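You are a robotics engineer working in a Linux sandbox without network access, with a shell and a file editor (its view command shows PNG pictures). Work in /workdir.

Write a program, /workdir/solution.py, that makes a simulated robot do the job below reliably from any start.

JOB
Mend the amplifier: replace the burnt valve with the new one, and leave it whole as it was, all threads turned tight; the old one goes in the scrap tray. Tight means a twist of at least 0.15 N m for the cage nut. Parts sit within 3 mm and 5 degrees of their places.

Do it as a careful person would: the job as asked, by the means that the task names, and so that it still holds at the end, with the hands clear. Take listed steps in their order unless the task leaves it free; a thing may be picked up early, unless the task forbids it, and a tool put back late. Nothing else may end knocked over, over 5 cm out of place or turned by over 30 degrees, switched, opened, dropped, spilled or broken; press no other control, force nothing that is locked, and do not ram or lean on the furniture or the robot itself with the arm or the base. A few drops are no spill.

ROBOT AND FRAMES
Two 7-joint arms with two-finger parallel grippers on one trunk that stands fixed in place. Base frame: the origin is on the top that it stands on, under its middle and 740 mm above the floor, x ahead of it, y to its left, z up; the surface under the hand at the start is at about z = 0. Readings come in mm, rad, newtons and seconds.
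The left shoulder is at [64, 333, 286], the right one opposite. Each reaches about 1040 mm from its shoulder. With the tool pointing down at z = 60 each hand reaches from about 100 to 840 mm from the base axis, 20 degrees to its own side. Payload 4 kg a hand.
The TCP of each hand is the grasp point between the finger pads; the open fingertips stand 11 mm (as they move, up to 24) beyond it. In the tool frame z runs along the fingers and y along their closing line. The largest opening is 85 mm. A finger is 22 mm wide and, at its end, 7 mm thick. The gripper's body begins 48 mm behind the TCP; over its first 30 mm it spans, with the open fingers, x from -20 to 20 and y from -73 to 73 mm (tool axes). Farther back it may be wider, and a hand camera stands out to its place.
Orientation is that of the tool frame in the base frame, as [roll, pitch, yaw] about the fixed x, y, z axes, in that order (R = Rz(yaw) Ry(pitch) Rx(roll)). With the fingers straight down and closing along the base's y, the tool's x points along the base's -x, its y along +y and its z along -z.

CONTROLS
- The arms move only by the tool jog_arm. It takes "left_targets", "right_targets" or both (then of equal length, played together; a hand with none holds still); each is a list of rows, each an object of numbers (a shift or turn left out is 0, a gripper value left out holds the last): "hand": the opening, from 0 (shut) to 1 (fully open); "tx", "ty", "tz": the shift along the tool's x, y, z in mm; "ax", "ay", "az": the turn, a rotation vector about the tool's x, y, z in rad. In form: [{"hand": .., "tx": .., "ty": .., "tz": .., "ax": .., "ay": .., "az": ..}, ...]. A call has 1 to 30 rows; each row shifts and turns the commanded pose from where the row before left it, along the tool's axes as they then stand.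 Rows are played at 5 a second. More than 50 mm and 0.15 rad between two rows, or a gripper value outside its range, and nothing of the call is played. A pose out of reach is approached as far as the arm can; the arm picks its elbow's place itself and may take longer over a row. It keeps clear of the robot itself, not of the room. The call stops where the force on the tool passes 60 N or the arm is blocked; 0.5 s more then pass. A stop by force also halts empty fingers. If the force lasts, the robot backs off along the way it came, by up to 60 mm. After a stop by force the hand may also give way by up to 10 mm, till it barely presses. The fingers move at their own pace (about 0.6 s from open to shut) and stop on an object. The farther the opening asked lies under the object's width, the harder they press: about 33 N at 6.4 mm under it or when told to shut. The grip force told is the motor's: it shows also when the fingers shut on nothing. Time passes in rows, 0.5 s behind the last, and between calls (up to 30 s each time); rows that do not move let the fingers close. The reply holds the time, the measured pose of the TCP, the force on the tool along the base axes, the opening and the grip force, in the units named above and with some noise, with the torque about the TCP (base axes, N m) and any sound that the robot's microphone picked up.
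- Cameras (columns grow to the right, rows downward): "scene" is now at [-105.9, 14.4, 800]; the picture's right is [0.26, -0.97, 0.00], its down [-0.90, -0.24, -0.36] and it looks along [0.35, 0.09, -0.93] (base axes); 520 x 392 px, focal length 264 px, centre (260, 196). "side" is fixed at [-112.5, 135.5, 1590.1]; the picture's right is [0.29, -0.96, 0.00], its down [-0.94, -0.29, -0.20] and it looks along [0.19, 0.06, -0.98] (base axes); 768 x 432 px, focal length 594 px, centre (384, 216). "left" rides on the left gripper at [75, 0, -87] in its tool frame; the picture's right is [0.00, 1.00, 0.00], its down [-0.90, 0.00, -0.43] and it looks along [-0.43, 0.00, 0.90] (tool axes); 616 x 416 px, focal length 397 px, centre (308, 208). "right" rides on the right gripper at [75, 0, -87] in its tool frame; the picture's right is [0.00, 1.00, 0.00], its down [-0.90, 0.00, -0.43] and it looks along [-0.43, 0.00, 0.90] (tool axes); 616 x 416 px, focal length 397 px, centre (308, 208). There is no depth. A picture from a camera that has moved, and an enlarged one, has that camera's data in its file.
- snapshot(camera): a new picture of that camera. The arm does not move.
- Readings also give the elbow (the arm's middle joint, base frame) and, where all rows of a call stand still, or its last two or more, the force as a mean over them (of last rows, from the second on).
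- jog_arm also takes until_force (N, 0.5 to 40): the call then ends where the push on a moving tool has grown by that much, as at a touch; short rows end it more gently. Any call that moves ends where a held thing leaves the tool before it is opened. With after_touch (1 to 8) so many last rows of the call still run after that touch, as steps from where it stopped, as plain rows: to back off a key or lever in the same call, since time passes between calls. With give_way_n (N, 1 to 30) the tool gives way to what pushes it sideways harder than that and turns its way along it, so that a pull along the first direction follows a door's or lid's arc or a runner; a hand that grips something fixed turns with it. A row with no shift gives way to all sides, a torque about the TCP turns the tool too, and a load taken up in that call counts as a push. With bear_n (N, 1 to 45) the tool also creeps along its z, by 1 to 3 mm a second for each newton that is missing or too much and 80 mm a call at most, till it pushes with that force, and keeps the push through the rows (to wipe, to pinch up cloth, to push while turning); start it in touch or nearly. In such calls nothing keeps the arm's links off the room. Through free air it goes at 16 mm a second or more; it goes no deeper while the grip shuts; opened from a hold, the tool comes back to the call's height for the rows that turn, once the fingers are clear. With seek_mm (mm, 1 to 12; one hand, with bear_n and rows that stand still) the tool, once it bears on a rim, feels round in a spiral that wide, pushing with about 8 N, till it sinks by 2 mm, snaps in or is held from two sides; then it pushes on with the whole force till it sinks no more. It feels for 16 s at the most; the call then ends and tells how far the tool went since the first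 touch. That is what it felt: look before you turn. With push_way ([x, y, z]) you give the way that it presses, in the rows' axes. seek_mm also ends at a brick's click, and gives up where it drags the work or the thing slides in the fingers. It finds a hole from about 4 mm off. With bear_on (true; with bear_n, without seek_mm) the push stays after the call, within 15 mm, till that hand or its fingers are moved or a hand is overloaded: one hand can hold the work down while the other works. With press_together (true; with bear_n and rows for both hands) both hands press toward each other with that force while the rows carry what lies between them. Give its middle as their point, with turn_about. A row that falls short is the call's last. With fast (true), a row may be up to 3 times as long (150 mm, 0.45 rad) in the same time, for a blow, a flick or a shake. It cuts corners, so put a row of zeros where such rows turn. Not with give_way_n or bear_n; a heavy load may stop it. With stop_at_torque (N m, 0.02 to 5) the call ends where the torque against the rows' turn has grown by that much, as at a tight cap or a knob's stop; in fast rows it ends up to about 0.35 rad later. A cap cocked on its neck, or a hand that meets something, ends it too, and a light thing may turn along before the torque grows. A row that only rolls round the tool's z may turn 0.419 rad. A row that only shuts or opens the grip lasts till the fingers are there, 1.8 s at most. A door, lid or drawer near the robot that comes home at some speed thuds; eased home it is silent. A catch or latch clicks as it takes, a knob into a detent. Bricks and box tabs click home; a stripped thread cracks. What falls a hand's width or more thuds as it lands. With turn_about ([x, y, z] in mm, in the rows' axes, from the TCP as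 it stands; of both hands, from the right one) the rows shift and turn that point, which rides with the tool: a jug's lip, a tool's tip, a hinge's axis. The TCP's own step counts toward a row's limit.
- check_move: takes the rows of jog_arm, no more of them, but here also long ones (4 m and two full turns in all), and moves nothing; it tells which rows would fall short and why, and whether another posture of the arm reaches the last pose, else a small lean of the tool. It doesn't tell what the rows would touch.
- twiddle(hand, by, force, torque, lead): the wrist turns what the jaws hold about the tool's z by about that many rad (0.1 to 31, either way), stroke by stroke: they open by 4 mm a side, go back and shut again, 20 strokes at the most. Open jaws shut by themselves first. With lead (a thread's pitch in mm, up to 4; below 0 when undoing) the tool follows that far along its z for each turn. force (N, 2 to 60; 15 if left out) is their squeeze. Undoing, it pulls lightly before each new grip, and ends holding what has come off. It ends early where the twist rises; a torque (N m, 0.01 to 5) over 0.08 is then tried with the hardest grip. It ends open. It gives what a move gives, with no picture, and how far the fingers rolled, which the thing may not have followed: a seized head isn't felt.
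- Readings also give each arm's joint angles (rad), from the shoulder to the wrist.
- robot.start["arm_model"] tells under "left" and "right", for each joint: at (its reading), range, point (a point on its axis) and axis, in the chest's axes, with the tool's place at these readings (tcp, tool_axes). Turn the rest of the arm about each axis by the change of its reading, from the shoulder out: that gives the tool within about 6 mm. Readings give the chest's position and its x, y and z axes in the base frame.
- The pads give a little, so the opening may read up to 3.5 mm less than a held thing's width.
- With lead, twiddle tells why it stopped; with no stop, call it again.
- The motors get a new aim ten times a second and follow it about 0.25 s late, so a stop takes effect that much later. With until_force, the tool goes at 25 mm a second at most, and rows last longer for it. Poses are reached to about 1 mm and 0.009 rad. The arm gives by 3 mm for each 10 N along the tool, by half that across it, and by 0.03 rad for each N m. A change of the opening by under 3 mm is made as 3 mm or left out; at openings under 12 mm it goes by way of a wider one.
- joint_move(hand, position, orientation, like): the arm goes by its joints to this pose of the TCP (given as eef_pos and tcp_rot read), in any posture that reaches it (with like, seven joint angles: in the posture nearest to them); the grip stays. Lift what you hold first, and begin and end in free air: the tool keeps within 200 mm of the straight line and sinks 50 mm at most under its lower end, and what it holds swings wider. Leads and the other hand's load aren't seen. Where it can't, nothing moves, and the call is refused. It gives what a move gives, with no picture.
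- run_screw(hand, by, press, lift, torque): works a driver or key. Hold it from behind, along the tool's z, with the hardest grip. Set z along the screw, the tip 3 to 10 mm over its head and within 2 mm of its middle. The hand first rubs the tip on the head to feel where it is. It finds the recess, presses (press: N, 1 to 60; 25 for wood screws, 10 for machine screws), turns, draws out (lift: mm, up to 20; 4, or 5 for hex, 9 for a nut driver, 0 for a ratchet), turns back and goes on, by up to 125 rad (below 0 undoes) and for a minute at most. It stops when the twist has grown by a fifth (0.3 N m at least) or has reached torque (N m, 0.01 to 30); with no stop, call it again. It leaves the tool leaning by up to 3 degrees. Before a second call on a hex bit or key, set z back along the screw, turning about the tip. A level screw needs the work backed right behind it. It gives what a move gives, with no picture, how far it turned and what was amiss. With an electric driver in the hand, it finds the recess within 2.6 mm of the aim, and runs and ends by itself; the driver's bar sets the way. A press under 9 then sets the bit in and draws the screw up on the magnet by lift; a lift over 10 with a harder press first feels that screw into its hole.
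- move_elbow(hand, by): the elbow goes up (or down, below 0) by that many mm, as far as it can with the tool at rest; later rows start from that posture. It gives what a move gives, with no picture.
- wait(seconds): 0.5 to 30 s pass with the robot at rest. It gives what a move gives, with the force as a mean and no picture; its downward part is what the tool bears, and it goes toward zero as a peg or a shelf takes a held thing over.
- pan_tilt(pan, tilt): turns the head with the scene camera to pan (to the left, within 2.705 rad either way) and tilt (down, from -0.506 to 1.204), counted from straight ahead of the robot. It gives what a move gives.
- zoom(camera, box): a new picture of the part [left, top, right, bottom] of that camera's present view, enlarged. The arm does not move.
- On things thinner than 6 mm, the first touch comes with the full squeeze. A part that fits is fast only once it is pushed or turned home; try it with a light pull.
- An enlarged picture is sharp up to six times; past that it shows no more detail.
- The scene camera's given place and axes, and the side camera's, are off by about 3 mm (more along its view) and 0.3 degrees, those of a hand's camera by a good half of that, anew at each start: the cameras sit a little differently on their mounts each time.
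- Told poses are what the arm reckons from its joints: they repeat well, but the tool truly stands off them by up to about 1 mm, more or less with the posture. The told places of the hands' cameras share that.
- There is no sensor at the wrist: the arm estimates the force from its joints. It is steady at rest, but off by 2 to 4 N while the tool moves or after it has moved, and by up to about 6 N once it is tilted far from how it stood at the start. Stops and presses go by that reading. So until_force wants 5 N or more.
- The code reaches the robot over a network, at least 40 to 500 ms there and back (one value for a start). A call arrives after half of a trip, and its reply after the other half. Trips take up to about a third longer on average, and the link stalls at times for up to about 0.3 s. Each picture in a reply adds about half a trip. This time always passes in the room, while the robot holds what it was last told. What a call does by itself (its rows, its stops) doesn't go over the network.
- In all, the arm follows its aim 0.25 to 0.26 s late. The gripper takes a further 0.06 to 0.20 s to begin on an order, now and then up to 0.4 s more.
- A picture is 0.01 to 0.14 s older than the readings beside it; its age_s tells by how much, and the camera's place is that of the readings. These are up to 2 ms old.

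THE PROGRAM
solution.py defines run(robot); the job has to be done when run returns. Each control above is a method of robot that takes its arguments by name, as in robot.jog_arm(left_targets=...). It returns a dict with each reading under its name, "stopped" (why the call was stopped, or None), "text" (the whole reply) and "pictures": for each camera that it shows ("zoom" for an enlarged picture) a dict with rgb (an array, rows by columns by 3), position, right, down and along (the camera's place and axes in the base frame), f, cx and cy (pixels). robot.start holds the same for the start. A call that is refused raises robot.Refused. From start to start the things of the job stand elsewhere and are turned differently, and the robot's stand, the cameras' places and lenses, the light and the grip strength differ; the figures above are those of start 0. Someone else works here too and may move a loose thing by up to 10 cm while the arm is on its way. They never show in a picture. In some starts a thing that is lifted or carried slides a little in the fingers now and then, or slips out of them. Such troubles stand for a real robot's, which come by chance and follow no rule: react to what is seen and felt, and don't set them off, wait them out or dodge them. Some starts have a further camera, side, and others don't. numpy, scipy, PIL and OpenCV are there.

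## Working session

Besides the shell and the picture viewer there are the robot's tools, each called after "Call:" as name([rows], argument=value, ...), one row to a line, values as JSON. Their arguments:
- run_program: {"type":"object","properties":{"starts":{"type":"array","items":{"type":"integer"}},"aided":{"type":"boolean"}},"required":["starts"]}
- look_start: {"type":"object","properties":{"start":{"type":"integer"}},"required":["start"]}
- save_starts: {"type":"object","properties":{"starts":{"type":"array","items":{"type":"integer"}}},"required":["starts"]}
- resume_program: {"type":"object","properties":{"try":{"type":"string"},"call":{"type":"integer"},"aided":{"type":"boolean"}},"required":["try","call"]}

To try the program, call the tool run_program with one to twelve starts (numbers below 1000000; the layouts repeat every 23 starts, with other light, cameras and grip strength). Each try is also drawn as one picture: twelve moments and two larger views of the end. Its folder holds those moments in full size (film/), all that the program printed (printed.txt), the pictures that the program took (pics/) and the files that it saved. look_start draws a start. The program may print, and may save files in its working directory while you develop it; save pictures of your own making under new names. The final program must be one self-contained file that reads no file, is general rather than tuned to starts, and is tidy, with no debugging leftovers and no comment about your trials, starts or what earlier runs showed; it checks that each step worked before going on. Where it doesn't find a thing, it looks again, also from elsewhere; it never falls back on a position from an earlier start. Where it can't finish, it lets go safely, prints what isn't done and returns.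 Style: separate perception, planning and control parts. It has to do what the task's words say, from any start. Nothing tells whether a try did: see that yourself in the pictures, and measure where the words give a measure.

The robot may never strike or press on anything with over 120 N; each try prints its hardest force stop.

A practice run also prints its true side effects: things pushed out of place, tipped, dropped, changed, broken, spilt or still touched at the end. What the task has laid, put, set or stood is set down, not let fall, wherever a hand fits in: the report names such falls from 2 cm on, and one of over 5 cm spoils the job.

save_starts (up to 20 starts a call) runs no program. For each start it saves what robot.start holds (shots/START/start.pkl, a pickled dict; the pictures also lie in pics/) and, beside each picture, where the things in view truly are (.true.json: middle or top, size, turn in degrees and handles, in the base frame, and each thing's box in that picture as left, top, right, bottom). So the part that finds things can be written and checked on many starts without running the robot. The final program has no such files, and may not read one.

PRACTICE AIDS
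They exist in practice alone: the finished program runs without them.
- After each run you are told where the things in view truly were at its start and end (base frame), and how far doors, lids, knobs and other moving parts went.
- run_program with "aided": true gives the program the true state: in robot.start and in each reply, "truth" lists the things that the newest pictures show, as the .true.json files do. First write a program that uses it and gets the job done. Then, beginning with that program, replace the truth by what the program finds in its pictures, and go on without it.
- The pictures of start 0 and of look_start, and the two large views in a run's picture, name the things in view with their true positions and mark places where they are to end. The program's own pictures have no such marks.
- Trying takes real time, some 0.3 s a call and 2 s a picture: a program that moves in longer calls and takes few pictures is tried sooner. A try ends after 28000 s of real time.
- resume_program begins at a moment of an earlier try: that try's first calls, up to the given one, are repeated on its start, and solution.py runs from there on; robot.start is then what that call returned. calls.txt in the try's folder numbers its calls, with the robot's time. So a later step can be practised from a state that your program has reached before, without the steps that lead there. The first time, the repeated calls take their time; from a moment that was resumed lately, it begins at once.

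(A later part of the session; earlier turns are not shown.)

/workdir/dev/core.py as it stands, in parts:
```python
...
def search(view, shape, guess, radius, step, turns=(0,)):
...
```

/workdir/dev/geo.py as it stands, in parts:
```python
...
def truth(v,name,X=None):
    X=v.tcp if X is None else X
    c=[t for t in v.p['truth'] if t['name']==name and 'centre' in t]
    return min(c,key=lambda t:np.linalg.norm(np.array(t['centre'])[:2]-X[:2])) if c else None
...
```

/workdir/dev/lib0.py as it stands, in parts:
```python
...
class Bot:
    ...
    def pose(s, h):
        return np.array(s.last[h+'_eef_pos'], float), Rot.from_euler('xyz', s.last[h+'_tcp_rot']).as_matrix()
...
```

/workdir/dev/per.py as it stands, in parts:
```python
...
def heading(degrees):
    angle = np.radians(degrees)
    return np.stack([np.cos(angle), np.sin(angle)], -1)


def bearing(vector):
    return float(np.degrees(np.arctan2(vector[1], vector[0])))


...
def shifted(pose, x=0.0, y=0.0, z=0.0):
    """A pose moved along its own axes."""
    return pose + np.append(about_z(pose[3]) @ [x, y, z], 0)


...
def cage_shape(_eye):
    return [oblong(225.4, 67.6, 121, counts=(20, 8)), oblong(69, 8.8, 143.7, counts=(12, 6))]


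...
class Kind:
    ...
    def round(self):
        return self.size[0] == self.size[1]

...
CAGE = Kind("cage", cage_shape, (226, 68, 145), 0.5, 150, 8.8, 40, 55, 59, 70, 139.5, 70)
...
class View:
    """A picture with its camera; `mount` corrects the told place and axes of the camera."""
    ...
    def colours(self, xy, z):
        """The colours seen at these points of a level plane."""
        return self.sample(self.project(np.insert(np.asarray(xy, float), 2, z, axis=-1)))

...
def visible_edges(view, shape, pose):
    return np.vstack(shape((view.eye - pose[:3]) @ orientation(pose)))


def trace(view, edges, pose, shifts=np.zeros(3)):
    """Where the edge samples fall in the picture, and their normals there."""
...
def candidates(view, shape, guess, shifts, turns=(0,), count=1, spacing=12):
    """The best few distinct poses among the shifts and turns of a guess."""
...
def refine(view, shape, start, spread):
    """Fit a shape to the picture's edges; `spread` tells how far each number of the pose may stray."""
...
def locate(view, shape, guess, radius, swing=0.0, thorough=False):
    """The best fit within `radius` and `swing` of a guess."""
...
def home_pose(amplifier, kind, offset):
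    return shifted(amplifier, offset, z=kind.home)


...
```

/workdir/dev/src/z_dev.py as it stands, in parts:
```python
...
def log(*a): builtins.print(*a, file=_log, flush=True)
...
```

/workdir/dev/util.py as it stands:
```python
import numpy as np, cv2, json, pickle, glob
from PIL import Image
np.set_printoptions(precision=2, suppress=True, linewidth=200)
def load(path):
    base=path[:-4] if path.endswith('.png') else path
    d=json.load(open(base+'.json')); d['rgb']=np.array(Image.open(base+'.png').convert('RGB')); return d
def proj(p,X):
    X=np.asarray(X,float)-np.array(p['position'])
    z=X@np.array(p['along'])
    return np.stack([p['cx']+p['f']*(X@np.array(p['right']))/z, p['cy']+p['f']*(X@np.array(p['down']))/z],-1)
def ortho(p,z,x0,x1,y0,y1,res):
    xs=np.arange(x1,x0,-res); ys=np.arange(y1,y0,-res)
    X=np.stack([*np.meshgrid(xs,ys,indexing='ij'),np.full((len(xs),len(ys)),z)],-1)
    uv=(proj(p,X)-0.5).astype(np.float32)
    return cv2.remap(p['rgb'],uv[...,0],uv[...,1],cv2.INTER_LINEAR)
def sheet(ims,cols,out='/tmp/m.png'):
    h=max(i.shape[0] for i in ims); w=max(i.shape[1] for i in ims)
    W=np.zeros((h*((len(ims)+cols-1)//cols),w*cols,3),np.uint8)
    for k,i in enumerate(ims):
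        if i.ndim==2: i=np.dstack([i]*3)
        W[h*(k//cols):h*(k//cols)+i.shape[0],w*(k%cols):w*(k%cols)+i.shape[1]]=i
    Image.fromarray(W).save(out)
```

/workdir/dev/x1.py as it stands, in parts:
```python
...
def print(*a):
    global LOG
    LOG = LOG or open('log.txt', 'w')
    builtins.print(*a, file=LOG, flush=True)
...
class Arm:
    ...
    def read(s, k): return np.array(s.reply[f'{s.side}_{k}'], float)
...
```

```bash
cd /workdir/dev; cat > t51.py <<'E'
"""Dataset of held-part pictures: guess by pure kinematics (lever as at the grip), truth."""
import glob,re,json,pickle,numpy as np
num=lambda s:np.array(s.split(),float)
NAMES=dict(nut_shape='cage nut', cap_shape='clamp cap', clamp_shape='valve clamp', cage_shape='valve cage', valve_shape=' valve')
D=[]
for d in sorted(glob.glob('/workdir/runs/04[679]_*')+glob.glob('/workdir/runs/039_*')):
    ctx=None; k=0
    for l in open(d+'/log.txt'):
        m=re.match(r'CALL (enter|set_down|check_hold)',l)
        if m: ctx=m.group(1); k=0
        m=re.match(r'FIT locate_height pic(\d+) (\w+) \((12|40), 4\) d=\[([^\]]*)\] -> \[([^\]]*)\] s=([\d.]+)',l)
        if not m or m.group(2) not in NAMES: continue
        k+=1
        if k>2: continue
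        f=f'{d}/s{int(m.group(1)):03d}'; J=json.load(open(f+'.json')); pose=num(m.group(5)); guess=pose-num(m.group(4))
        T=[t for t in J['truth'] if NAMES[m.group(2)] in t['name'] and 'centre' in t]
        if not T: continue
        t=min(T,key=lambda t:np.linalg.norm([*t['centre'][:2],t['foot_top_z'][0]]-pose[:3]))
        true=np.array([*t['centre'][:2],t['foot_top_z'][0]])
        if np.linalg.norm(true-pose[:3])>40: continue
        D.append(dict(f=f,shape=m.group(2),ctx=ctx,k=k,guess=guess,old=pose,olds=float(m.group(6)),true=true,tilt=t['tilt']))
pickle.dump(D,open('/tmp/held.pkl','wb')); print(len(D))
np.set_printoptions(precision=1,suppress=True)
for s in NAMES:
    E=[x for x in D if x['shape']==s and x['k']==1]
    e=np.array([x['true']-x['guess'][:3] for x in E]); print(s,len(E),'true-guess mean',e.mean(0),'std',e.std(0))
    for x,v in zip(E,e):
        if np.abs(v).max()>2.4 or x['tilt']>1: print('   ',x['f'][14:],x['ctx'],v,'tilt',x['tilt'],'old err',x['true']-x['old'][:3],x['olds'])
E
python3 t51.py
```

```text
831
nut_shape 158 true-guess mean [ 0.1  0.1 -0.4] std [0.6 0.6 0.9]
    039_start41/s011 set_down [-0.1  1.1 -3.2] tilt 1 old err [-0.2  1.1  0.9] 0.39
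    039_start41/s014 set_down [-0.8  0.  -5.3] tilt 0 old err [-0.9  0.   0.1] 0.82
    039_start48/s011 set_down [ 0.7  0.4 -3.4] tilt 0 old err [ 0.6  0.4 -0.5] 0.38
    039_start48/s014 set_down [ 0.5  0.5 -2.5] tilt 0 old err [0.3 0.5 0.1] 0.94
    046_start3/s077 enter [ 2.1 -0.2 -3.3] tilt 0 old err [ 1.9 -0.2 -0.4] 0.82
    046_start42/s011 set_down [-0.2  0.  -2.4] tilt 0 old err [-0.4  0.  -0.1] 0.92
    047_start70/s011 set_down [ 0.1 -0.2 -2. ] tilt 2 old err [ 0.  -0.2 -1.2] 0.92
cap_shape 156 true-guess mean [0.  0.1 0.3] std [0.7 0.6 0.6]
    039_start41/s074 enter [-0.8  0.1  2.6] tilt 0 old err [-0.8  0.1  0.4] 0.9
    046_start58/s023 set_down [ 0.3 -0.1  4.1] tilt 0 old err [ 0.3 -0.1  0.2] 0.77
    047_start70/s025 set_down [-0.1  0.5  2.9] tilt 0 old err [-0.1  0.5  0.1] 0.85
clamp_shape 78 true-guess mean [ 0.   0.1 -0.5] std [0.7 0.8 1.4]
    046_start36/s026 set_down [-0.5  0.3 -4.7] tilt 0 old err [-0.6  0.4  0.3] 0.41
    046_start36/s046 enter [-0.4  1.5 -5.5] tilt 0 old err [-0.4  1.4  0.7] 0.71
    046_start42/s046 enter [-0.3 -0.1 -7.7] tilt 0 old err [-0.1 -0.2 -1. ] 0.7
    047_start70/s051 enter [-0.9  0.1 -4.5] tilt 0 old err [-0.9  0.2  0.7] 0.7
    049_start204/s094 enter [-0.9 -0.7 -2.4] tilt 0 old err [-0.8 -0.8  0.9] 0.65
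    049_start208/s026 set_down [ 0.1 -1.3 -2.8] tilt 0 old err [-0.1 -1.3  0.3] 0.29
    049_start210/s026 set_down [ 0.5  0.  -4. ] tilt 0 old err [ 0.4 -0.1  0. ] 0.49
cage_shape 77 true-guess mean [ 0.1 -0.  -0.7] std [0.7 0.7 1.7]
    039_start51/s017 set_down [ 0.5 -0.4 -6.1] tilt 0 old err [ 0.3 -0.4 -0.4] 0.36
    039_start51/s064 enter [-1.  -1.1 -3.6] tilt 0 old err [-1.  -1.1  1. ] 0.65
    046_start36/s070 enter [-0.6  0.1 -7.2] tilt 0 old err [-0.8  0.1  0.5] 0.7
    046_start56/s017 set_down [-0.8  0.4 -4.9] tilt 0 old err [-0.5  0.4 -0.5] 0.59
    047_start62/s071 enter [-2.1  2.6  0.1] tilt 0 old err [-2.   2.6 -0.5] 0.57
    047_start69/s081 enter [ 1.6 -1.9 -8.2] tilt 1 old err [ 1.6 -1.9 -2.9] 0.64
    049_start208/s075 enter [ 0.2 -2.2 -7.5] tilt 0 old err [ 0.1 -2.2  1.3] 0.65
valve_shape 92 true-guess mean [ 0.1  0.4 -0.1] std [0.6 1.  1. ]
    049_start204/s039 enter [-0.4 -3.  -0.8] tilt 1 old err [-0.4 -3.  -5.8] 0.7
    049_start204/s060 enter [-0.7 -3.5 -6.8] tilt 2 old err [-0.7 -3.5 -8.3] 0.55
    049_start204/s081 enter [-1. -3. -6.] tilt 1 old err [-1.  -3.  -6.8] 0.52
```

```bash
cd /workdir/dev; cat > t52.py <<'E'
import pickle,sys,numpy as np
from per import *
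from util import load
np.set_printoptions(precision=1,suppress=True,linewidth=200)
D=[x for x in pickle.load(open('/tmp/held.pkl','rb')) if x['k']==1]
S=dict(nut_shape=nut_shape,cap_shape=cap_shape,clamp_shape=clamp_shape,cage_shape=cage_shape,valve_shape=valve_shape)
SUP=dict(nut_shape=.6,cap_shape=.7,clamp_shape=.5,cage_shape=.5,valve_shape=.65)
def new(view,shape,guess,yaw,below,side,spread):
    shifts=np.array([[*a*heading(yaw),z] for a in np.arange(-side,side+.1,0.75) for z in np.arange(-below,4.1,0.5)])
    return refine(view,shape,next(candidates(view,shape,guess,shifts)),spread)
for s in S:
    R={}
    E=[x for x in D if x['shape']==s]
    for x in E:
        p=load(x['f']); v=View(p,np.array(p['mount'])); yaw=bearing(np.array(p['R'])[:,0]); b=40 if s=='valve_shape' else 12
        for name,(side,sp) in dict(old=(0,[.1,.1,3,.2]),free=(0,[2,2,3,.2]),grid=(4.5,[2,2,3,.2])).items():
            f=new(v,S[s],x['guess'],yaw,b,side,sp)
            pose=f.pose if f.support>=0.8*SUP[s] else x['guess']
            R.setdefault(name,[]).append([*(x['true']-pose[:3]),f.support])
    print(s)
    for n,r in R.items():
        r=np.array(r); print('  ',n,'mean',r.mean(0)[:3],'std',np.round(r.std(0)[:3]*10),'max',np.abs(r).max(0)[:3],'support',np.round(np.percentile(r[:,3],[5,50])*100))
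    for i,x in enumerate(E):
        if max(np.abs(R[n][i][:3]).max() for n in R)>2.5: print('     ',x['f'][14:],x['ctx'],*[np.array(R[n][i])*[1,1,1,100] for n in R])
E
time python3 t52.py | cut -c1-170
```

```text
nut_shape
   old mean [ 0.1  0.1 -0.2] std [6. 6. 7.] max [1.9 2.2 3.4] support [56. 89.]
   free mean [0.  0.6 0.5] std [ 7.  8. 11.] max [1.8 2.5 2.9] support [88. 93.]
   grid mean [0.  0.6 0.5] std [ 7.  9. 12.] max [1.8 2.5 3.3] support [88. 93.]
      039_start41/s011 set_down [-0.1  1.1 -3.2 41.7] [-1.3  2.5  2.4 93.1] [-1.3  2.2  2.  91.7]
      039_start41/s014 set_down [-0.9  0.   0.1 80.6] [-1.1  1.7  2.3 95.8] [-1.1  1.9  2.7 95.8]
      039_start43/s011 set_down [ 0.4 -0.9 -0.1 81.9] [ 0.6  1.   2.3 95.8] [ 0.6  1.2  2.5 95.8]
      039_start43/s014 set_down [ 0.3 -0.1  0.8 84.7] [ 0.2  1.2  2.4 93.1] [ 0.2  1.5  2.7 93.1]
      039_start43/s082 enter [ 0.3 -0.7  0.5 84.7] [ 0.3  1.1  2.7 91.7] [ 0.3  1.2  2.9 90.3]
      039_start48/s011 set_down [ 0.7  0.4 -3.4 36.1] [-0.4  1.5  0.8 97.2] [-0.4  1.1  0.2 94.4]
      039_start51/s079 enter [-0.6 -0.3  0.5 90.3] [-0.5  1.1  2.4 95.8] [-0.4  1.3  2.6 98.6]
      046_start36/s014 set_down [-0.1 -0.1  0.5 81.9] [-0.2  1.5  2.3 91.7] [-0.2  1.6  2.6 91.7]
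      046_start57/s011 set_down [ 0.4 -0.4 -0.2 47.2] [-0.6  1.7  2.5 97.2] [-0.6  1.6  2.5 95.8]
      047_start66/s014 set_down [-0.3  1.2 -0.  86.1] [-0.4  2.3  1.3 98.6] [-0.4  2.5  1.6 98.6]
      049_start208/s011 set_down [ 0.   0.4  1.9 87.5] [-0.1  1.3  2.9 91.7] [-0.1  1.5  3.3 93.1]
      049_start208/s014 set_down [-0.7 -0.6  0.5 84.7] [-0.8  0.8  2.3 97.2] [-0.8  1.   2.6 98.6]
      049_start208/s113 enter [-0.4 -1.3 -0.3 79.2] [-0.1  0.9  2.3 98.6] [-0.1  1.   2.5 98.6]
cap_shape
   old mean [ 0.   0.1 -0.1] std [7. 6. 6.] max [1.6 1.7 2. ] support [68. 81.]
   free mean [-0.  -0.2 -0.4] std [ 7.  8. 10.] max [1.8 2.3 3. ] support [73. 83.]
   grid mean [-0.  -0.2 -0.4] std [ 7.  9. 13.] max [1.8 2.6 7. ] support [72. 83.]
      039_start41/s063 set_down [-1.  -0.  -0.8 75. ] [-0.9  0.4  1.3 79.2] [-0.   0.8  7.  68.8]
      039_start49/s020 set_down [ 0.2 -0.7 -1.3 81.2] [ 0.3 -1.7 -2.5 83.3] [ 0.3 -1.8 -2.6 85.4]
      039_start49/s057 enter [-0.1 -0.6  0.3 70.8] [-0.4 -2.3 -2.4 81.2] [-0.4 -2.5 -2.7 83.3]
      047_start62/s059 enter [-0.1 -0.  -0.6 68.8] [-0.9 -1.2 -2.4 83.3] [-1.  -1.4 -2.7 77.1]
      047_start62/s065 enter [-0.6 -0.  -1.  64.6] [-0.1 -1.5 -3.  81.2] [-0.1 -1.9 -3.5 83.3]
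      047_start64/s059 enter [ 0.7  0.8 -0.  79.2] [ 0.8  0.7 -0.2 79.2] [ 1.   2.2  2.6 75. ]
      047_start67/s020 set_down [-1.4 -0.4 -0.8 79.2] [-1.6 -1.6 -2.5 83.3] [-1.6 -1.7 -2.5 83.3]
      049_start204/s107 enter [-0.2 -1.2 -0.4 79.2] [-0.3 -0.9 -0.  81.2] [-0.1 -2.6 -2.1 70.8]
      049_start208/s069 enter [-0.3 -0.7  0.2 79.2] [-0.6 -0.3  0.8 87.5] [-0.2  1.3  3.3 77.1]
clamp_shape
   old mean [ 0.1  0.1 -0.3] std [6. 8. 9.] max [1.7 2.3 2.8] support [26. 67.]
   free mean [ 0.1 -0.  -0.4] std [ 7.  8. 11.] max [1.5 2.2 2.7] support [68. 71.]
   grid mean [ 0.1 -0.1 -0.4] std [ 7.  9. 11.] max [1.5 2.2 2.8] support [69. 71.]
      047_start61/s026 set_down [-0.1 -0.3 -0.5 25. ] [-0.1 -0.3 -0.5 26.1] [-0.8 -1.5 -2.8 70.9]
      047_start62/s046 enter [-0.6  1.7 -0.3 20.9] [-0.2 -1.4 -2.7 66.3] [-0.2 -1.4 -2.7 66.3]
      049_start208/s026 set_down [ 0.1 -1.3 -2.8 26.1] [-0.7 -0.4  1.3 73.9] [-0.7 -0.4  1.3 73.9]
cage_shape
   old mean [ 0.  -0.  -0.3] std [ 7.  7. 10.] max [2.  2.6 6.1] support [42. 68.]
   free mean [ 0.  -0.1 -0.3] std [ 8.  7. 10.] max [2.1 2.3 2.7] support [68. 75.]
   grid mean [ 0.1 -0.2 -0.3] std [ 8.  9. 10.] max [2.1 2.4 2.8] support [69. 75.]
      039_start51/s017 set_down [ 0.5 -0.4 -6.1 37.9] [-0.3  0.6  1.1 74.2] [-0.3  0.6  1.1 75.8]
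      047_start62/s071 enter [-2.   2.6 -0.3 54.3] [-1.6  2.  -1.9 59. ] [-1.2 -0.7 -2.2 69.9]
      047_start69/s081 enter [ 1.6 -1.9 -2.9 65.2] [ 1.7 -2.3 -2.7 62.1] [ 1.7 -2.4 -2.8 62.1]
valve_shape
   old mean [ 0.1  0.4 -0.3] std [ 6. 10. 13.] max [1.4 3.5 6.9] support [47. 85.]
   free mean [ 0.   0.4 -0.4] std [ 6. 10. 14.] max [1.7 3.2 8. ] support [55. 90.]
   grid mean [0.  0.5 0. ] std [ 6.  8. 17.] max [ 1.7  2.3 14. ] support [38. 90.]
      046_start36/s030 check_hold [-0.4  0.4  0.2 45. ] [-0.2  1.8  0.9 63.3] [ 0.2  2.3 14.  55. ]
      049_start204/s039 enter [-0.4 -3.  -5.9 68.3] [-0.6 -1.5 -2.6 78.3] [-0.4 -0.6 -0.5 85. ]
      049_start204/s060 enter [-0.7 -3.5 -6.8 50. ] [-0.9 -3.2 -8.  55. ] [-0.7  0.4  1.3 86.7]
      049_start204/s081 enter [-1.  -3.  -6.9 58.3] [-1.2 -2.7 -6.7 58.3] [-1.1  0.3  1.4 88.3]
real	0m29.760s
user	0m28.050s
sys	0m1.744s
```

```bash
cd /workdir/dev; cat > t53.py <<'E'
import pickle,sys,numpy as np
from per import *
from util import load
np.set_printoptions(precision=1,suppress=True,linewidth=200)
D=[x for x in pickle.load(open('/tmp/held.pkl','rb'))]
S=dict(nut_shape=nut_shape,cap_shape=cap_shape,clamp_shape=clamp_shape,cage_shape=cage_shape,valve_shape=valve_shape)
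SUP=dict(nut_shape=.6,cap_shape=.7,clamp_shape=.5,cage_shape=.5,valve_shape=.65)
def fit(view,shape,guess,yaw,below,side,spread):
    shifts=np.array([[*a*heading(yaw),z] for a in np.arange(-side,side+.1,0.75) for z in np.arange(-below,4.1,0.5)])
    return refine(view,shape,next(candidates(view,shape,guess,shifts)),spread)
out=[]
for x in D:
    s=x['shape']; p=load(x['f']); v=View(p,np.array(p['mount'])); yaw=bearing(np.array(p['R'])[:,0]); b=40 if s=='valve_shape' else 12
    x['fits']={n:tuple(fit(v,S[s],x['guess'],yaw,b,side,sp)) for n,(side,sp) in dict(old=(0,[.1,.1,3,.2]),A=(0,[1,.1,3,.2]),A2=(0,[1,.1,3,1]),B=(4.5,[2,2,3,1])).items()}
    out.append(x)
pickle.dump(out,open('/tmp/held2.pkl','wb'))
E
cat > t54.py <<'E'
import pickle,numpy as np
np.set_printoptions(precision=1,suppress=True,linewidth=200)
D=pickle.load(open('/tmp/held2.pkl','rb')); SUP=dict(nut_shape=.6,cap_shape=.7,clamp_shape=.5,cage_shape=.5,valve_shape=.65)
for s in SUP:
    E=[x for x in D if x['shape']==s]; print(s,len(E))
    def pick(x,n):
        F=x['fits']; f=F[n] if isinstance(n,str) else (F['B'] if F['B'][1]>F['A2'][1]+n else F['A2'])
        return x['true']-(f[0] if f[1]>=.8*SUP[s] else x['guess'])[:3], f[1], f is F['B']
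    for n in ('old','A','A2',0.1,0.15):
        r=[pick(x,n) for x in E]; e=np.array([a[0] for a in r])
        print('  ',n,'std',np.round(e.std(0)*10),'max',np.abs(e).max(0),'sup',np.round(np.percentile([a[1] for a in r],[2,10,50])*100),'B',sum(a[2] for a in r))
    for x in E:
        e,su,b=pick(x,0.1)
        if b or np.abs(e).max()>2.5: print('     ',x['f'][14:],x['ctx'],x['k'],pick(x,'A2')[0],round(x['fits']['A2'][1],2),e,round(su,2))
E
python3 t53.py; python3 t54.py
```

```text
nut_shape 234
   old std [6. 6. 6.] max [2.  2.2 3.4] sup [49. 82. 89.] B 0
   A std [7. 6. 6.] max [2.  2.2 2.3] sup [82. 85. 90.] B 0
   A2 std [7. 6. 6.] max [2.  2.2 2.3] sup [82. 85. 90.] B 0
   0.1 std [7. 7. 7.] max [2.  2.4 2.6] sup [82. 85. 90.] B 8
   0.15 std [7. 6. 6.] max [2.  2.4 2.3] sup [82. 85. 90.] B 1
      039_start51/s071 enter 1 [0.2 0.4 0.4] 0.88 [0.5 2.1 2.5] 1.0
      046_start57/s011 set_down 1 [-0.5 -0.4  0.1] 0.86 [-0.6  1.6  2.5] 0.97
      046_start57/s014 set_down 1 [-0.6  0.6  0. ] 0.81 [-0.6  2.4  2.2] 0.96
      046_start57/s078 enter 2 [-0.7 -0.5 -0.3] 0.82 [-0.7  1.5  2.3] 0.96
      046_start57/s086 enter 2 [-0.7  0.7  0.4] 0.81 [-0.8  2.3  2.5] 0.94
      047_start60/s080 enter 1 [-0.3  0.1 -0.2] 0.83 [-0.3  1.6  1.7] 0.94
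      047_start60/s081 enter 2 [ 0.3 -0.4  0.1] 0.79 [0.3 1.  1.8] 0.9
      049_start208/s014 set_down 1 [-0.7 -0.6  0.5] 0.85 [-0.8  1.   2.6] 0.99
cap_shape 232
   old std [7. 6. 6.] max [2.  1.7 2. ] sup [60. 67. 81.] B 0
   A std [7. 6. 6.] max [1.8 1.7 2.1] sup [60. 69. 81.] B 0
   A2 std [7. 6. 6.] max [1.8 1.7 2.1] sup [60. 69. 81.] B 0
   0.1 std [7. 6. 7.] max [1.8 2.5 2.7] sup [62. 71. 81.] B 9
   0.15 std [7. 6. 6.] max [1.8 1.7 2.3] sup [60. 69. 81.] B 3
      039_start47/s051 enter 1 [-0.6  1.4  1.1] 0.79 [-0.8 -0.  -1.1] 0.92
      039_start49/s051 enter 1 [ 0.2 -0.1  0.5] 0.62 [ 0.3 -1.7 -1.9] 0.83
      039_start49/s057 enter 1 [-0.1 -0.6  0.3] 0.73 [-0.4 -2.5 -2.7] 0.83
      039_start51/s052 enter 1 [-0.6 -0.3 -0.5] 0.79 [-0.4  0.7  0.8] 0.9
      047_start61/s020 set_down 1 [-0.7  0.3  0.1] 0.69 [-0.6 -1.7 -2.3] 0.88
      047_start62/s066 enter 2 [-1.6  0.2 -0.3] 0.67 [-0.9 -0.8 -1.5] 0.77
      047_start63/s070 enter 2 [1.1 1.7 1.8] 0.69 [ 0.7 -0.  -1. ] 0.9
      047_start67/s063 enter 1 [-1.   0.6  0.7] 0.73 [-1.3 -1.3 -1.9] 0.83
      047_start69/s076 enter 2 [1.6 0.5 0.8] 0.58 [ 1.6 -0.5 -0.7] 0.73
clamp_shape 116
   old std [6. 8. 9.] max [1.7 2.3 2.8] sup [25. 46. 65.] B 0
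   A std [7. 8. 9.] max [1.6 2.3 2.5] sup [35. 53. 66.] B 0
   A2 std [7. 8. 9.] max [1.6 2.3 2.5] sup [36. 52. 66.] B 0
   0.1 std [ 7.  8. 11.] max [1.6 2.3 2.9] sup [60. 64. 69.] B 23
   0.15 std [ 7.  8. 11.] max [1.6 2.3 2.9] sup [57. 62. 68.] B 16
      039_start41/s026 set_down 1 [-1.1  0.5  1. ] 0.54 [-1.1  1.   1.4] 0.7
      039_start43/s026 set_down 1 [ 0.4 -0.3  0.6] 0.49 [0.5 0.5 1.3] 0.71
      039_start47/s026 set_down 1 [-0.3  0.1 -0.8] 0.49 [-0.2 -0.7 -1.4] 0.71
      039_start48/s026 set_down 1 [-0.1  0.7 -0.5] 0.56 [-0.1  0.1 -1. ] 0.72
      039_start52/s045 enter 2 [ 0.2  1.1 -0.3] 0.53 [ 0.4  0.6 -0.9] 0.66
      046_start36/s026 set_down 1 [-0.9  0.4  0.4] 0.49 [-0.9  1.3  1.1] 0.73
      046_start53/s026 set_down 1 [-0.7  1.  -0.4] 0.57 [-0.7  0.6 -0.8] 0.71
      046_start53/s046 enter 1 [-0.6  0.9  0.1] 0.62 [-0.7  0.3 -0.5] 0.73
      046_start56/s026 set_down 1 [ 0.4  0.5 -1.4] 0.52 [ 0.5 -0.  -1.9] 0.71
      046_start57/s026 set_down 1 [-0.4  0.3  0.4] 0.48 [-0.4  1.5  1.4] 0.71
      047_start60/s026 set_down 1 [-0.1 -0.2  0.6] 0.5 [-0.1  0.5  1.2] 0.72
      047_start61/s026 set_down 1 [-0.1 -0.3 -0.5] 0.27 [-0.8 -1.5 -2.8] 0.72
      047_start61/s050 set_down 1 [-0.4  1.2 -0.4] 0.52 [ 0.4  0.1 -2. ] 0.85
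      047_start61/s056 enter 2 [ 0.2 -1.9 -2.5] 0.63 [ 0.2 -1.9 -2.5] 0.63
      047_start62/s026 set_down 1 [-0.   0.3 -1.4] 0.49 [ 0.  -1.  -2.4] 0.71
      047_start62/s046 enter 1 [-0.6  1.7 -0.3] 0.27 [-0.2 -1.4 -2.7] 0.66
      047_start62/s047 enter 2 [-0.3  1.9 -0.2] 0.31 [-0.2 -1.3 -2.9] 0.67
      047_start67/s026 set_down 1 [-1.5 -0.7 -0.6] 0.57 [-1.5 -1.4 -1.3] 0.71
      047_start68/s026 set_down 1 [-0.3  0.3 -0.2] 0.49 [-0.3  1.   0.4] 0.71
      047_start68/s046 enter 1 [ 0.5 -0.   0.2] 0.58 [0.6 0.4 0.6] 0.69
      049_start207/s054 enter 2 [1.2 0.7 0.2] 0.56 [ 1.2  0.3 -0.2] 0.66
      049_start208/s026 set_down 1 [-0.7 -1.2  0.6] 0.48 [-0.7 -0.4  1.2] 0.72
      049_start210/s026 set_down 1 [ 0.1 -0.1 -0. ] 0.54 [ 0.1 -0.9 -0.8] 0.72
      049_start210/s047 enter 2 [-0.3 -0.8 -0.6] 0.57 [-0.3 -1.3 -1.1] 0.69
cage_shape 116
   old std [ 7.  8. 11.] max [2.  2.6 6.1] sup [38. 55. 70.] B 0
   A std [8. 8. 9.] max [2.1 2.6 2.8] sup [62. 67. 73.] B 0
   A2 std [8. 8. 9.] max [2.1 2.6 2.8] sup [62. 67. 73.] B 0
   0.1 std [8. 9. 9.] max [2.1 2.6 2.8] sup [65. 67. 73.] B 5
   0.15 std [8. 8. 9.] max [2.1 2.6 2.8] sup [63. 67. 73.] B 1
      039_start47/s064 enter 2 [-0.3  1.1 -0.8] 0.67 [-0.5 -0.9 -1.3] 0.78
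      047_start61/s075 enter 2 [-0.4 -0.3 -2.1] 0.62 [-0.4 -2.5 -1.9] 0.78
      047_start62/s071 enter 1 [-1.9  2.6 -0.6] 0.62 [-1.9  2.6 -0.6] 0.62
      047_start62/s072 enter 2 [-1.1  2.3 -1.8] 0.59 [-0.6 -1.5 -2.3] 0.73
      047_start64/s065 enter 1 [-0.2  0.3  1.1] 0.67 [-0.1  2.1  1.6] 0.78
      047_start67/s017 set_down 1 [-1.7 -0.5 -2.2] 0.67 [-1.7 -1.7 -2.1] 0.78
      047_start69/s081 enter 1 [ 1.7 -1.9 -2.8] 0.65 [ 1.7 -1.9 -2.8] 0.65
      049_start208/s076 enter 2 [ 0.1 -2.6  1.8] 0.73 [ 0.1 -2.6  1.8] 0.73
valve_shape 133
   old std [ 6. 10. 15.] max [1.4 3.5 8.3] sup [42. 53. 87.] B 0
   A std [ 6. 10. 16.] max [1.7 3.5 8.4] sup [39. 53. 88.] B 0
   A2 std [ 6. 10. 16.] max [1.7 3.5 8.4] sup [39. 53. 88.] B 0
   0.1 std [ 6.  8. 15.] max [ 1.7  2.3 14. ] sup [48. 55. 88.] B 18
   0.15 std [6. 7. 8.] max [1.7 2.1 1.8] sup [42. 55. 88.] B 10
      039_start43/s038 enter 2 [ 0.9  1.  -0.3] 0.8 [0.9 1.8 1.3] 0.92
      039_start45/s037 enter 1 [ 0.2  1.8 -0. ] 0.8 [ 0.   1.2 -1.3] 0.93
      039_start45/s038 enter 2 [0.5 1.8 0.4] 0.77 [ 0.3  1.1 -1.1] 0.97
      039_start47/s037 enter 1 [-0.3  1.   0.1] 0.73 [-0.5  0.3 -1.1] 0.83
      039_start49/s037 enter 1 [-0.3 -0.5 -0.6] 0.82 [-0.2 -1.2 -1.8] 0.97
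      046_start36/s030 check_hold 1 [-0.4  0.4  0.2] 0.4 [ 0.2  2.3 14. ] 0.55
      046_start57/s030 check_hold 1 [-0.5  0.3 -0.2] 0.38 [-0.7  2.   1.4] 0.53
      046_start59/s040 enter 2 [ 0.4  0.4 -1.5] 0.62 [0.4 1.8 0.6] 0.88
      047_start61/s038 check_hold 1 [ 0.1 -0.  -0.4] 0.8 [ 0.1 -0.7 -1.5] 0.92
      047_start64/s030 check_hold 1 [0.3 0.8 0.3] 0.37 [0.3 1.8 0.8] 0.57
      047_start64/s038 check_hold 1 [-0.1  1.  -0. ] 0.82 [-0.1  1.6  1.1] 0.93
      047_start69/s050 enter 2 [ 1.1  0.9 -0. ] 0.75 [ 1.2  0.1 -0.9] 0.97
      049_start204/s039 enter 1 [-0.5 -3.  -5.7] 0.65 [-0.4 -0.6 -0.5] 0.85
      049_start204/s040 enter 2 [-0.9 -3.3 -5.2] 0.63 [-0.9 -0.9 -0. ] 0.9
      049_start204/s060 enter 1 [-0.9 -3.5 -8.4] 0.6 [-0.7  0.4  1.3] 0.87
      049_start204/s061 enter 2 [-0.7 -3.  -8.3] 0.5 [-1.   0.9  1.3] 0.73
      049_start204/s081 enter 1 [-1.2 -3.  -7. ] 0.57 [-1.1  0.3  1.4] 0.88
      049_start204/s082 enter 2 [-0.7 -2.8 -5.6] 0.53 [-0.8  0.7  1.6] 0.78
```

```bash
cd /workdir/dev; cat > t55.py <<'E'
import glob,re,json,numpy as np
from per import *
from util import load
np.set_printoptions(precision=1,suppress=True,linewidth=200)
rows=[]
for d in sorted(glob.glob('/workdir/runs/04[679]_*')):
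    L=open(d+'/log.txt').read()
    a=re.search(r'CALL pull_out \(<cage \[.*?pic (\d+)',L,re.S); b=re.search(r'CALL check_home \(<cage \[.*?pic (\d+)',L,re.S)
    o=[]
    for m in (a,b):
        p=load(f'{d}/s{int(m.group(1)):03d}'); v=View(p,np.array(p['mount'])); home=home_pose(np.array(p['amp']),CAGE,0)
        f=locate(v,cage_shape,home,4,2); t=[t for t in p['truth'] if t['name']=='valve cage'][0]
        o.append((f.pose-home,f.support,np.array(t['centre'][:2]),p['tcp'][2]))
    print(d[14:],'before',o[0][0][[0,1,3]],round(o[0][1],2),'after',o[1][0][[0,1,3]],round(o[1][1],2),'diff',(o[1][0]-o[0][0])[:2],'true',o[1][2]-o[0][2],round(o[0][3]),round(o[1][3]))
E
python3 t55.py
```

```text
046_start2 before [0.1 0.1 0.2] 0.86 after [ 0.2 -1.1  0.4] 0.81 diff [ 0.  -1.2] true [ 0. -1.] 248 242
046_start3 before [-0.   0.2 -0. ] 0.88 after [-0.   0.6 -0.1] 0.86 diff [0.  0.4] true [-1.  0.] 244 240
046_start36 before [-0.1  0.7  0.1] 0.77 after [-0.7  1.1  0.2] 0.78 diff [-0.6  0.3] true [-1.  0.] 246 247
046_start42 before [0.2 0.2 0.3] 0.9 after [ 0.6  0.4 -0.2] 0.85 diff [0.4 0.1] true [1. 0.] 245 241
046_start46 before [-0.1  0.2  0.1] 0.87 after [-0.4  1.1 -0.1] 0.82 diff [-0.4  0.9] true [-1.  1.] 246 240
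046_start53 before [0.  0.3 0.2] 0.9 after [0.2 1.1 0.1] 0.79 diff [0.1 0.8] true [0. 1.] 245 240
046_start54 before [-0.1  0.2 -0.1] 0.83 after [-0.4 -0.4  0.3] 0.86 diff [-0.3 -0.6] true [0. 0.] 245 240
046_start55 before [ 0.  -0.1  0. ] 0.83 after [-0.5  0.5  0.3] 0.85 diff [-0.5  0.7] true [0. 0.] 246 240
046_start56 before [-0.2 -0.5  0.1] 0.86 after [ 0.4  0.2 -0.1] 0.74 diff [0.6 0.7] true [1. 0.] 244 241
046_start57 before [ 0.1  1.1 -0.3] 0.68 after [-0.   1.4  0.2] 0.62 diff [-0.1  0.2] true [0. 1.] 246 240
046_start58 before [0.1 0.2 0.2] 0.83 after [-0.3  0.4 -0.1] 0.79 diff [-0.4  0.2] true [0. 1.] 245 240
046_start59 before [ 0.1 -0.   0. ] 0.86 after [-0.4  1.2  0.2] 0.87 diff [-0.5  1.2] true [-1.  1.] 246 240
047_start60 before [-0.   0.6 -0.1] 0.72 after [0.5 2.  0.2] 0.77 diff [0.6 1.4] true [1. 1.] 244 240
047_start61 before [ 0.2 -0.6 -0.2] 0.68 after [-0.2  0.2 -0.2] 0.68 diff [-0.4  0.8] true [0. 0.] 247 240
047_start62 before [ 0.3 -0.3  0.1] 0.59 after [-1.2 -1.2  0. ] 0.65 diff [-1.5 -0.8] true [-1.  2.] 245 240
047_start63 before [-0.1 -0.2  0.1] 0.9 after [-0.3 -0.3  0.2] 0.82 diff [-0.2 -0.1] true [-1.  0.] 245 240
047_start64 before [ 0.2  0.3 -0. ] 0.85 after [ 0.1  0.1 -0.1] 0.77 diff [-0.2 -0.2] true [ 0. -1.] 246 240
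047_start65 before [0.1 0.  0.1] 0.85 after [-0.1 -0.1  0.2] 0.82 diff [-0.2 -0.1] true [0. 0.] 246 241
047_start66 before [-0.2  0.5 -0.1] 0.88 after [-0.4 -0.1  0. ] 0.85 diff [-0.2 -0.5] true [-1. -1.] 245 240
047_start67 before [ 0.2 -0.1  0.2] 0.78 after [-0.2 -0.  -0.3] 0.77 diff [-0.3  0.1] true [ 0. -1.] 245 240
047_start68 before [0.1 0.5 0.1] 0.85 after [0.2 0.3 0.1] 0.81 diff [ 0.1 -0.2] true [0. 0.] 245 240
047_start69 before [-0.2 -0.5  0.2] 0.83 after [ 0.5 -0.   0.2] 0.85 diff [0.8 0.5] true [0. 0.] 246 247
047_start70 before [0.2 0.1 0.1] 0.86 after [ 0.4 -0.   0.2] 0.86 diff [ 0.2 -0.1] true [0. 0.] 247 240
047_start71 before [ 0.  -0.1  0.1] 0.85 after [-1.2  0.5  0.1] 0.83 diff [-1.2  0.5] true [-1.  1.] 245 240
049_start204 before [0.1 0.6 0.1] 0.83 after [ 0.1  0.5 -0.2] 0.82 diff [ 0.  -0.1] true [ 0. -1.] 245 245
049_start207 before [-0.2  0.   0.1] 0.86 after [ 0.2 -1.2  0.2] 0.83 diff [ 0.4 -1.2] true [ 0. -1.] 244 240
049_start208 before [0.1 1.4 0.3] 0.74 after [ 0.   0.2 -0.1] 0.69 diff [-0.1 -1.2] true [ 0. -2.] 245 247
049_start210 before [0.1 0.1 0.1] 0.81 after [0.2 0.4 0.1] 0.86 diff [0.1 0.3] true [0. 1.] 246 240
```

```bash
cd /workdir/dev; cat > t56.py <<'E'
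import glob,re,json,numpy as np
from per import *
from util import load,sheet
d='/workdir/runs/047_start62'
L=open(d+'/log.txt').read(); print(L[L.rindex('END'):])
a=re.search(r'CALL pull_out \(<cage \[.*?pic (\d+)',L,re.S); b=re.search(r'CALL check_home \(<cage \[.*?pic (\d+)',L,re.S)
ims=[]
for m in (a,b):
    p=load(f'{d}/s{int(m.group(1)):03d}'); v=View(p,np.array(p['mount'])); home=home_pose(np.array(p['amp']),CAGE,0)
    f=locate(v,cage_shape,home,4,2); im=np.uint8(np.clip(v.image*1.3,0,255)).copy()
    for x,y in trace(v,visible_edges(v,cage_shape,f.pose),f.pose)[0]: cv2.circle(im,(int(round(x)),int(round(y))),1,(255,0,0),-1)
    ims.append(im); print(f)
sheet(ims,2)
E
python3 t56.py; grep -E "FIT locate pic(6[6-9]|70) cage" ../runs/047_start62/log.txt | cut -c1-170
```

```text
END 1192.6 mount [-1.4  0.2  0.9] [0.2 0.5 0. ] amp [127.9  79.2   0.   97.4]

Fit(pose=array([128.22,  78.85,  55.  ,  97.43]), support=np.float64(0.5897435897435898), merit=np.int64(14))
Fit(pose=array([126.67,  78.02,  55.  ,  97.39]), support=np.float64(0.6538461538461539), merit=np.int64(24))
FIT locate pic67 cage_shape (12, 6.00) d=[ 0.   2.   0.  -0.1] -> [485.2 -29.2   0.   90.4] s=0.81 truth-fit=[-0.2  0.2 -0. ] tilt 0
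FIT locate pic68 cage_shape (12, 6.00) d=[0.3 0.1 0.  0. ] -> [485.6 -29.1   0.   90.5] s=0.56 truth-fit=[-0.6  0.1 -0. ] tilt 0
FIT locate pic69 cage_shape (3, 3.00) d=[ 0.1 -2.1  0.   0.1] -> [485.7 -31.2   0.   90.5] s=0.61 truth-fit=[-0.7  2.2 -0. ] tilt 0
FIT locate pic70 cage_shape (3, 3.00) d=[ 0.7 -0.   0.  -0. ] -> [486.4 -31.2   0.   90.5] s=0.53 truth-fit=[-1.4  2.2 -0. ] tilt 0
```

View /tmp/m.png

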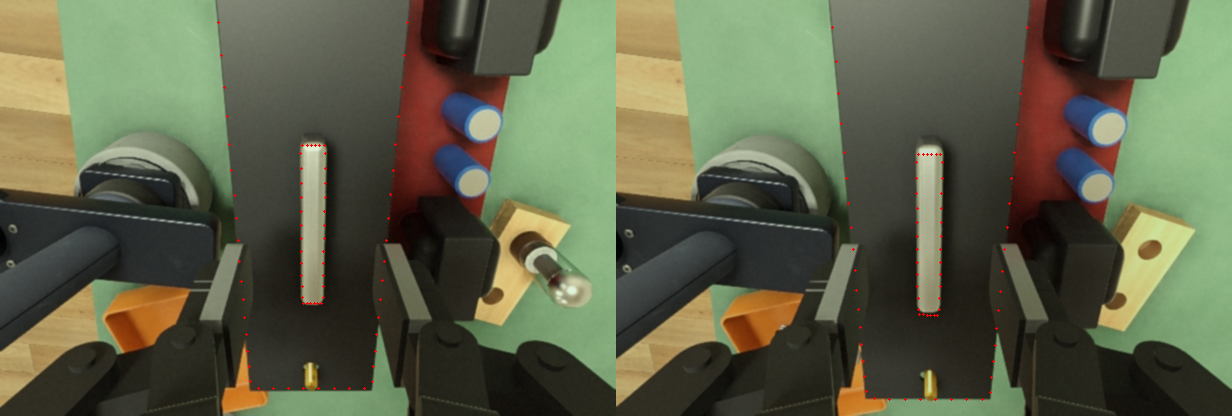

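```bash
cd /workdir/dev; cat > t57.py <<'E'
import glob,re,json,numpy as np
from per import *
from util import load,sheet,ortho
ims=[]
for d in ('046_start2','046_start42','047_start63','047_start70'):
    d='/workdir/runs/'+d; L=open(d+'/log.txt').read()
    m=re.search(r'CALL put_in \(<cage \[.*?FIT locate pic(\d+) cage_shape[^\n]*-> \[([^\]]*)\]',L,re.S)
    p=load(f'{d}/s{int(m.group(1)):03d}'); v=View(p,np.array(p['mount'])); pose=np.array(m.group(2).split(),float)
    for off in (96,-96):
        c=shifted(pose,off); g=np.arange(-12,12,0.1); X=np.stack(np.meshgrid(g,g),-1)+c[:2]
        im=np.uint8(np.clip(v.colours(X,121)*1.8,0,255)).copy()
        for r in (50,): cv2.circle(im,(120,120),r,(255,0,0),1)
        ims.append(im)
sheet(ims,4)
E
python3 t57.py
```

```text
(no output)
```

View /tmp/m.png

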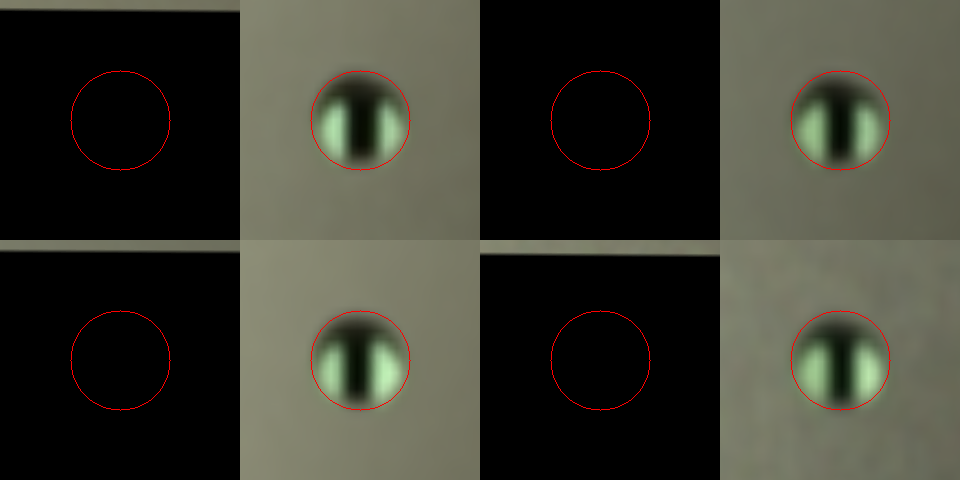

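```bash
cd /workdir/dev; for s in ../runs/048_start2*; do echo $(basename $s) $(grep -E "wait|zoom|twiddle" $s/calls.txt | awk '{printf "%s@%d ", substr($4,1,2), $2}'); done; grep -n "locate_height" src/*.py | cut -c1-170
```

```text
048_start200 wa@705 zo@726 zo@727 zo@728 zo@729 tw@878 tw@1031
048_start201 wa@358 zo@736 zo@737 zo@738 zo@739 tw@998 tw@1159
048_start202 tw@885 tw@1055
048_start203 tw@832 tw@982
048_start204 wa@333 tw@880 tw@1031
048_start205 tw@849 zo@884 tw@1035
048_start206 tw@854 tw@1003
048_start207 wa@283 zo@299 zo@300 zo@301 zo@302 wa@320 zo@326 zo@327 zo@327 zo@328 wa@796 tw@990 tw@1169
048_start208 zo@740 zo@741 zo@742 zo@743 tw@900 zo@915 zo@916 zo@927 tw@1071
048_start209 tw@983 tw@1149
048_start210 tw@866 tw@1017
048_start211 zo@794 zo@795 zo@796 zo@797 tw@1070 tw@1251
src/b_perception.py:152:def locate_height(view, shape, guess, below, above):
src/e_job.py:144:        fit = locate_height(view, kind.shape, self.home(thing), 3, kind.rim - kind.home + 1)
src/e_job.py:228:        fit = locate_height(view, self.held.shape, self.held_pose(), 40 if self.held.kind is VALVE else 12, 4)
src/z_dev.py:51:locate, locate_height = _wrap_fit(locate), _wrap_fit(locate_height)
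```

```bash
cd /workdir/dev; python3 - <<'E'
import glob,cv2,numpy as np
from util import *
d='/workdir/runs/048_start208'
T={int(l.split()[0]):float(l.split()[1]) for l in open(d+'/calls.txt')}
fs=[f for f in sorted(glob.glob(d+'/pics/*_right.png')) if 715<T.get(int(f.split('/')[-1][:3]),0)<760 or 905<T.get(int(f.split('/')[-1][:3]),0)<940]
ims=[]
for f in fs[:12]:
    p=load(f); im=cv2.resize(p['rgb'],(370,250)); n=int(f.split('/')[-1][:3])
    cv2.putText(im,f"{T[n]:.0f}s {np.round(p['position']).astype(int)}",(4,16),0,0.5,(255,0,0),1); ims.append(im)
print(len(fs)); sheet(ims,4)
E
```

```text
10
```

View /tmp/m.png

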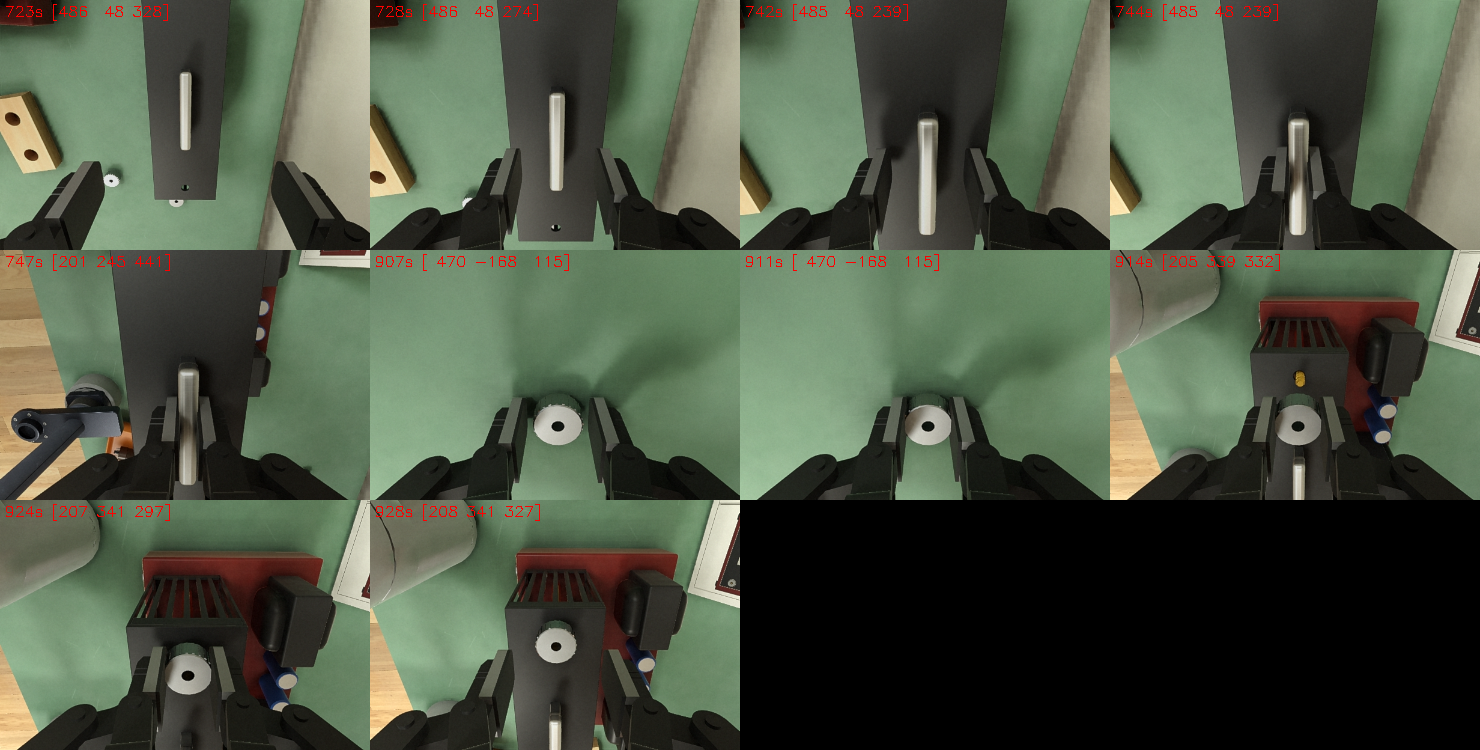

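```bash
cd /workdir/dev; python3 - <<'E'
import glob,cv2,numpy as np
from util import *
d='/workdir/runs/048_start208'
fs=sorted(glob.glob(d+'/pics/*.png')); z=[i for i,f in enumerate(fs) if 'zoom' in f]
sel=[f for f in fs[z[0]-3:z[3]+4] if 'zoom' not in f]+[f for f in fs[z[4]-2:z[6]+3] if 'zoom' not in f]
ims=[]
for f in sel[:12]:
    p=load(f); im=cv2.resize(p['rgb'],(370,250)); n=int(f.split('/')[-1][:3])
    cv2.putText(im,f"#{n} {np.round(p['position']).astype(int)}",(4,16),0,0.5,(255,0,0),1); ims.append(im)
print(len(sel)); sheet(ims,4)
E
```

```text
11
```

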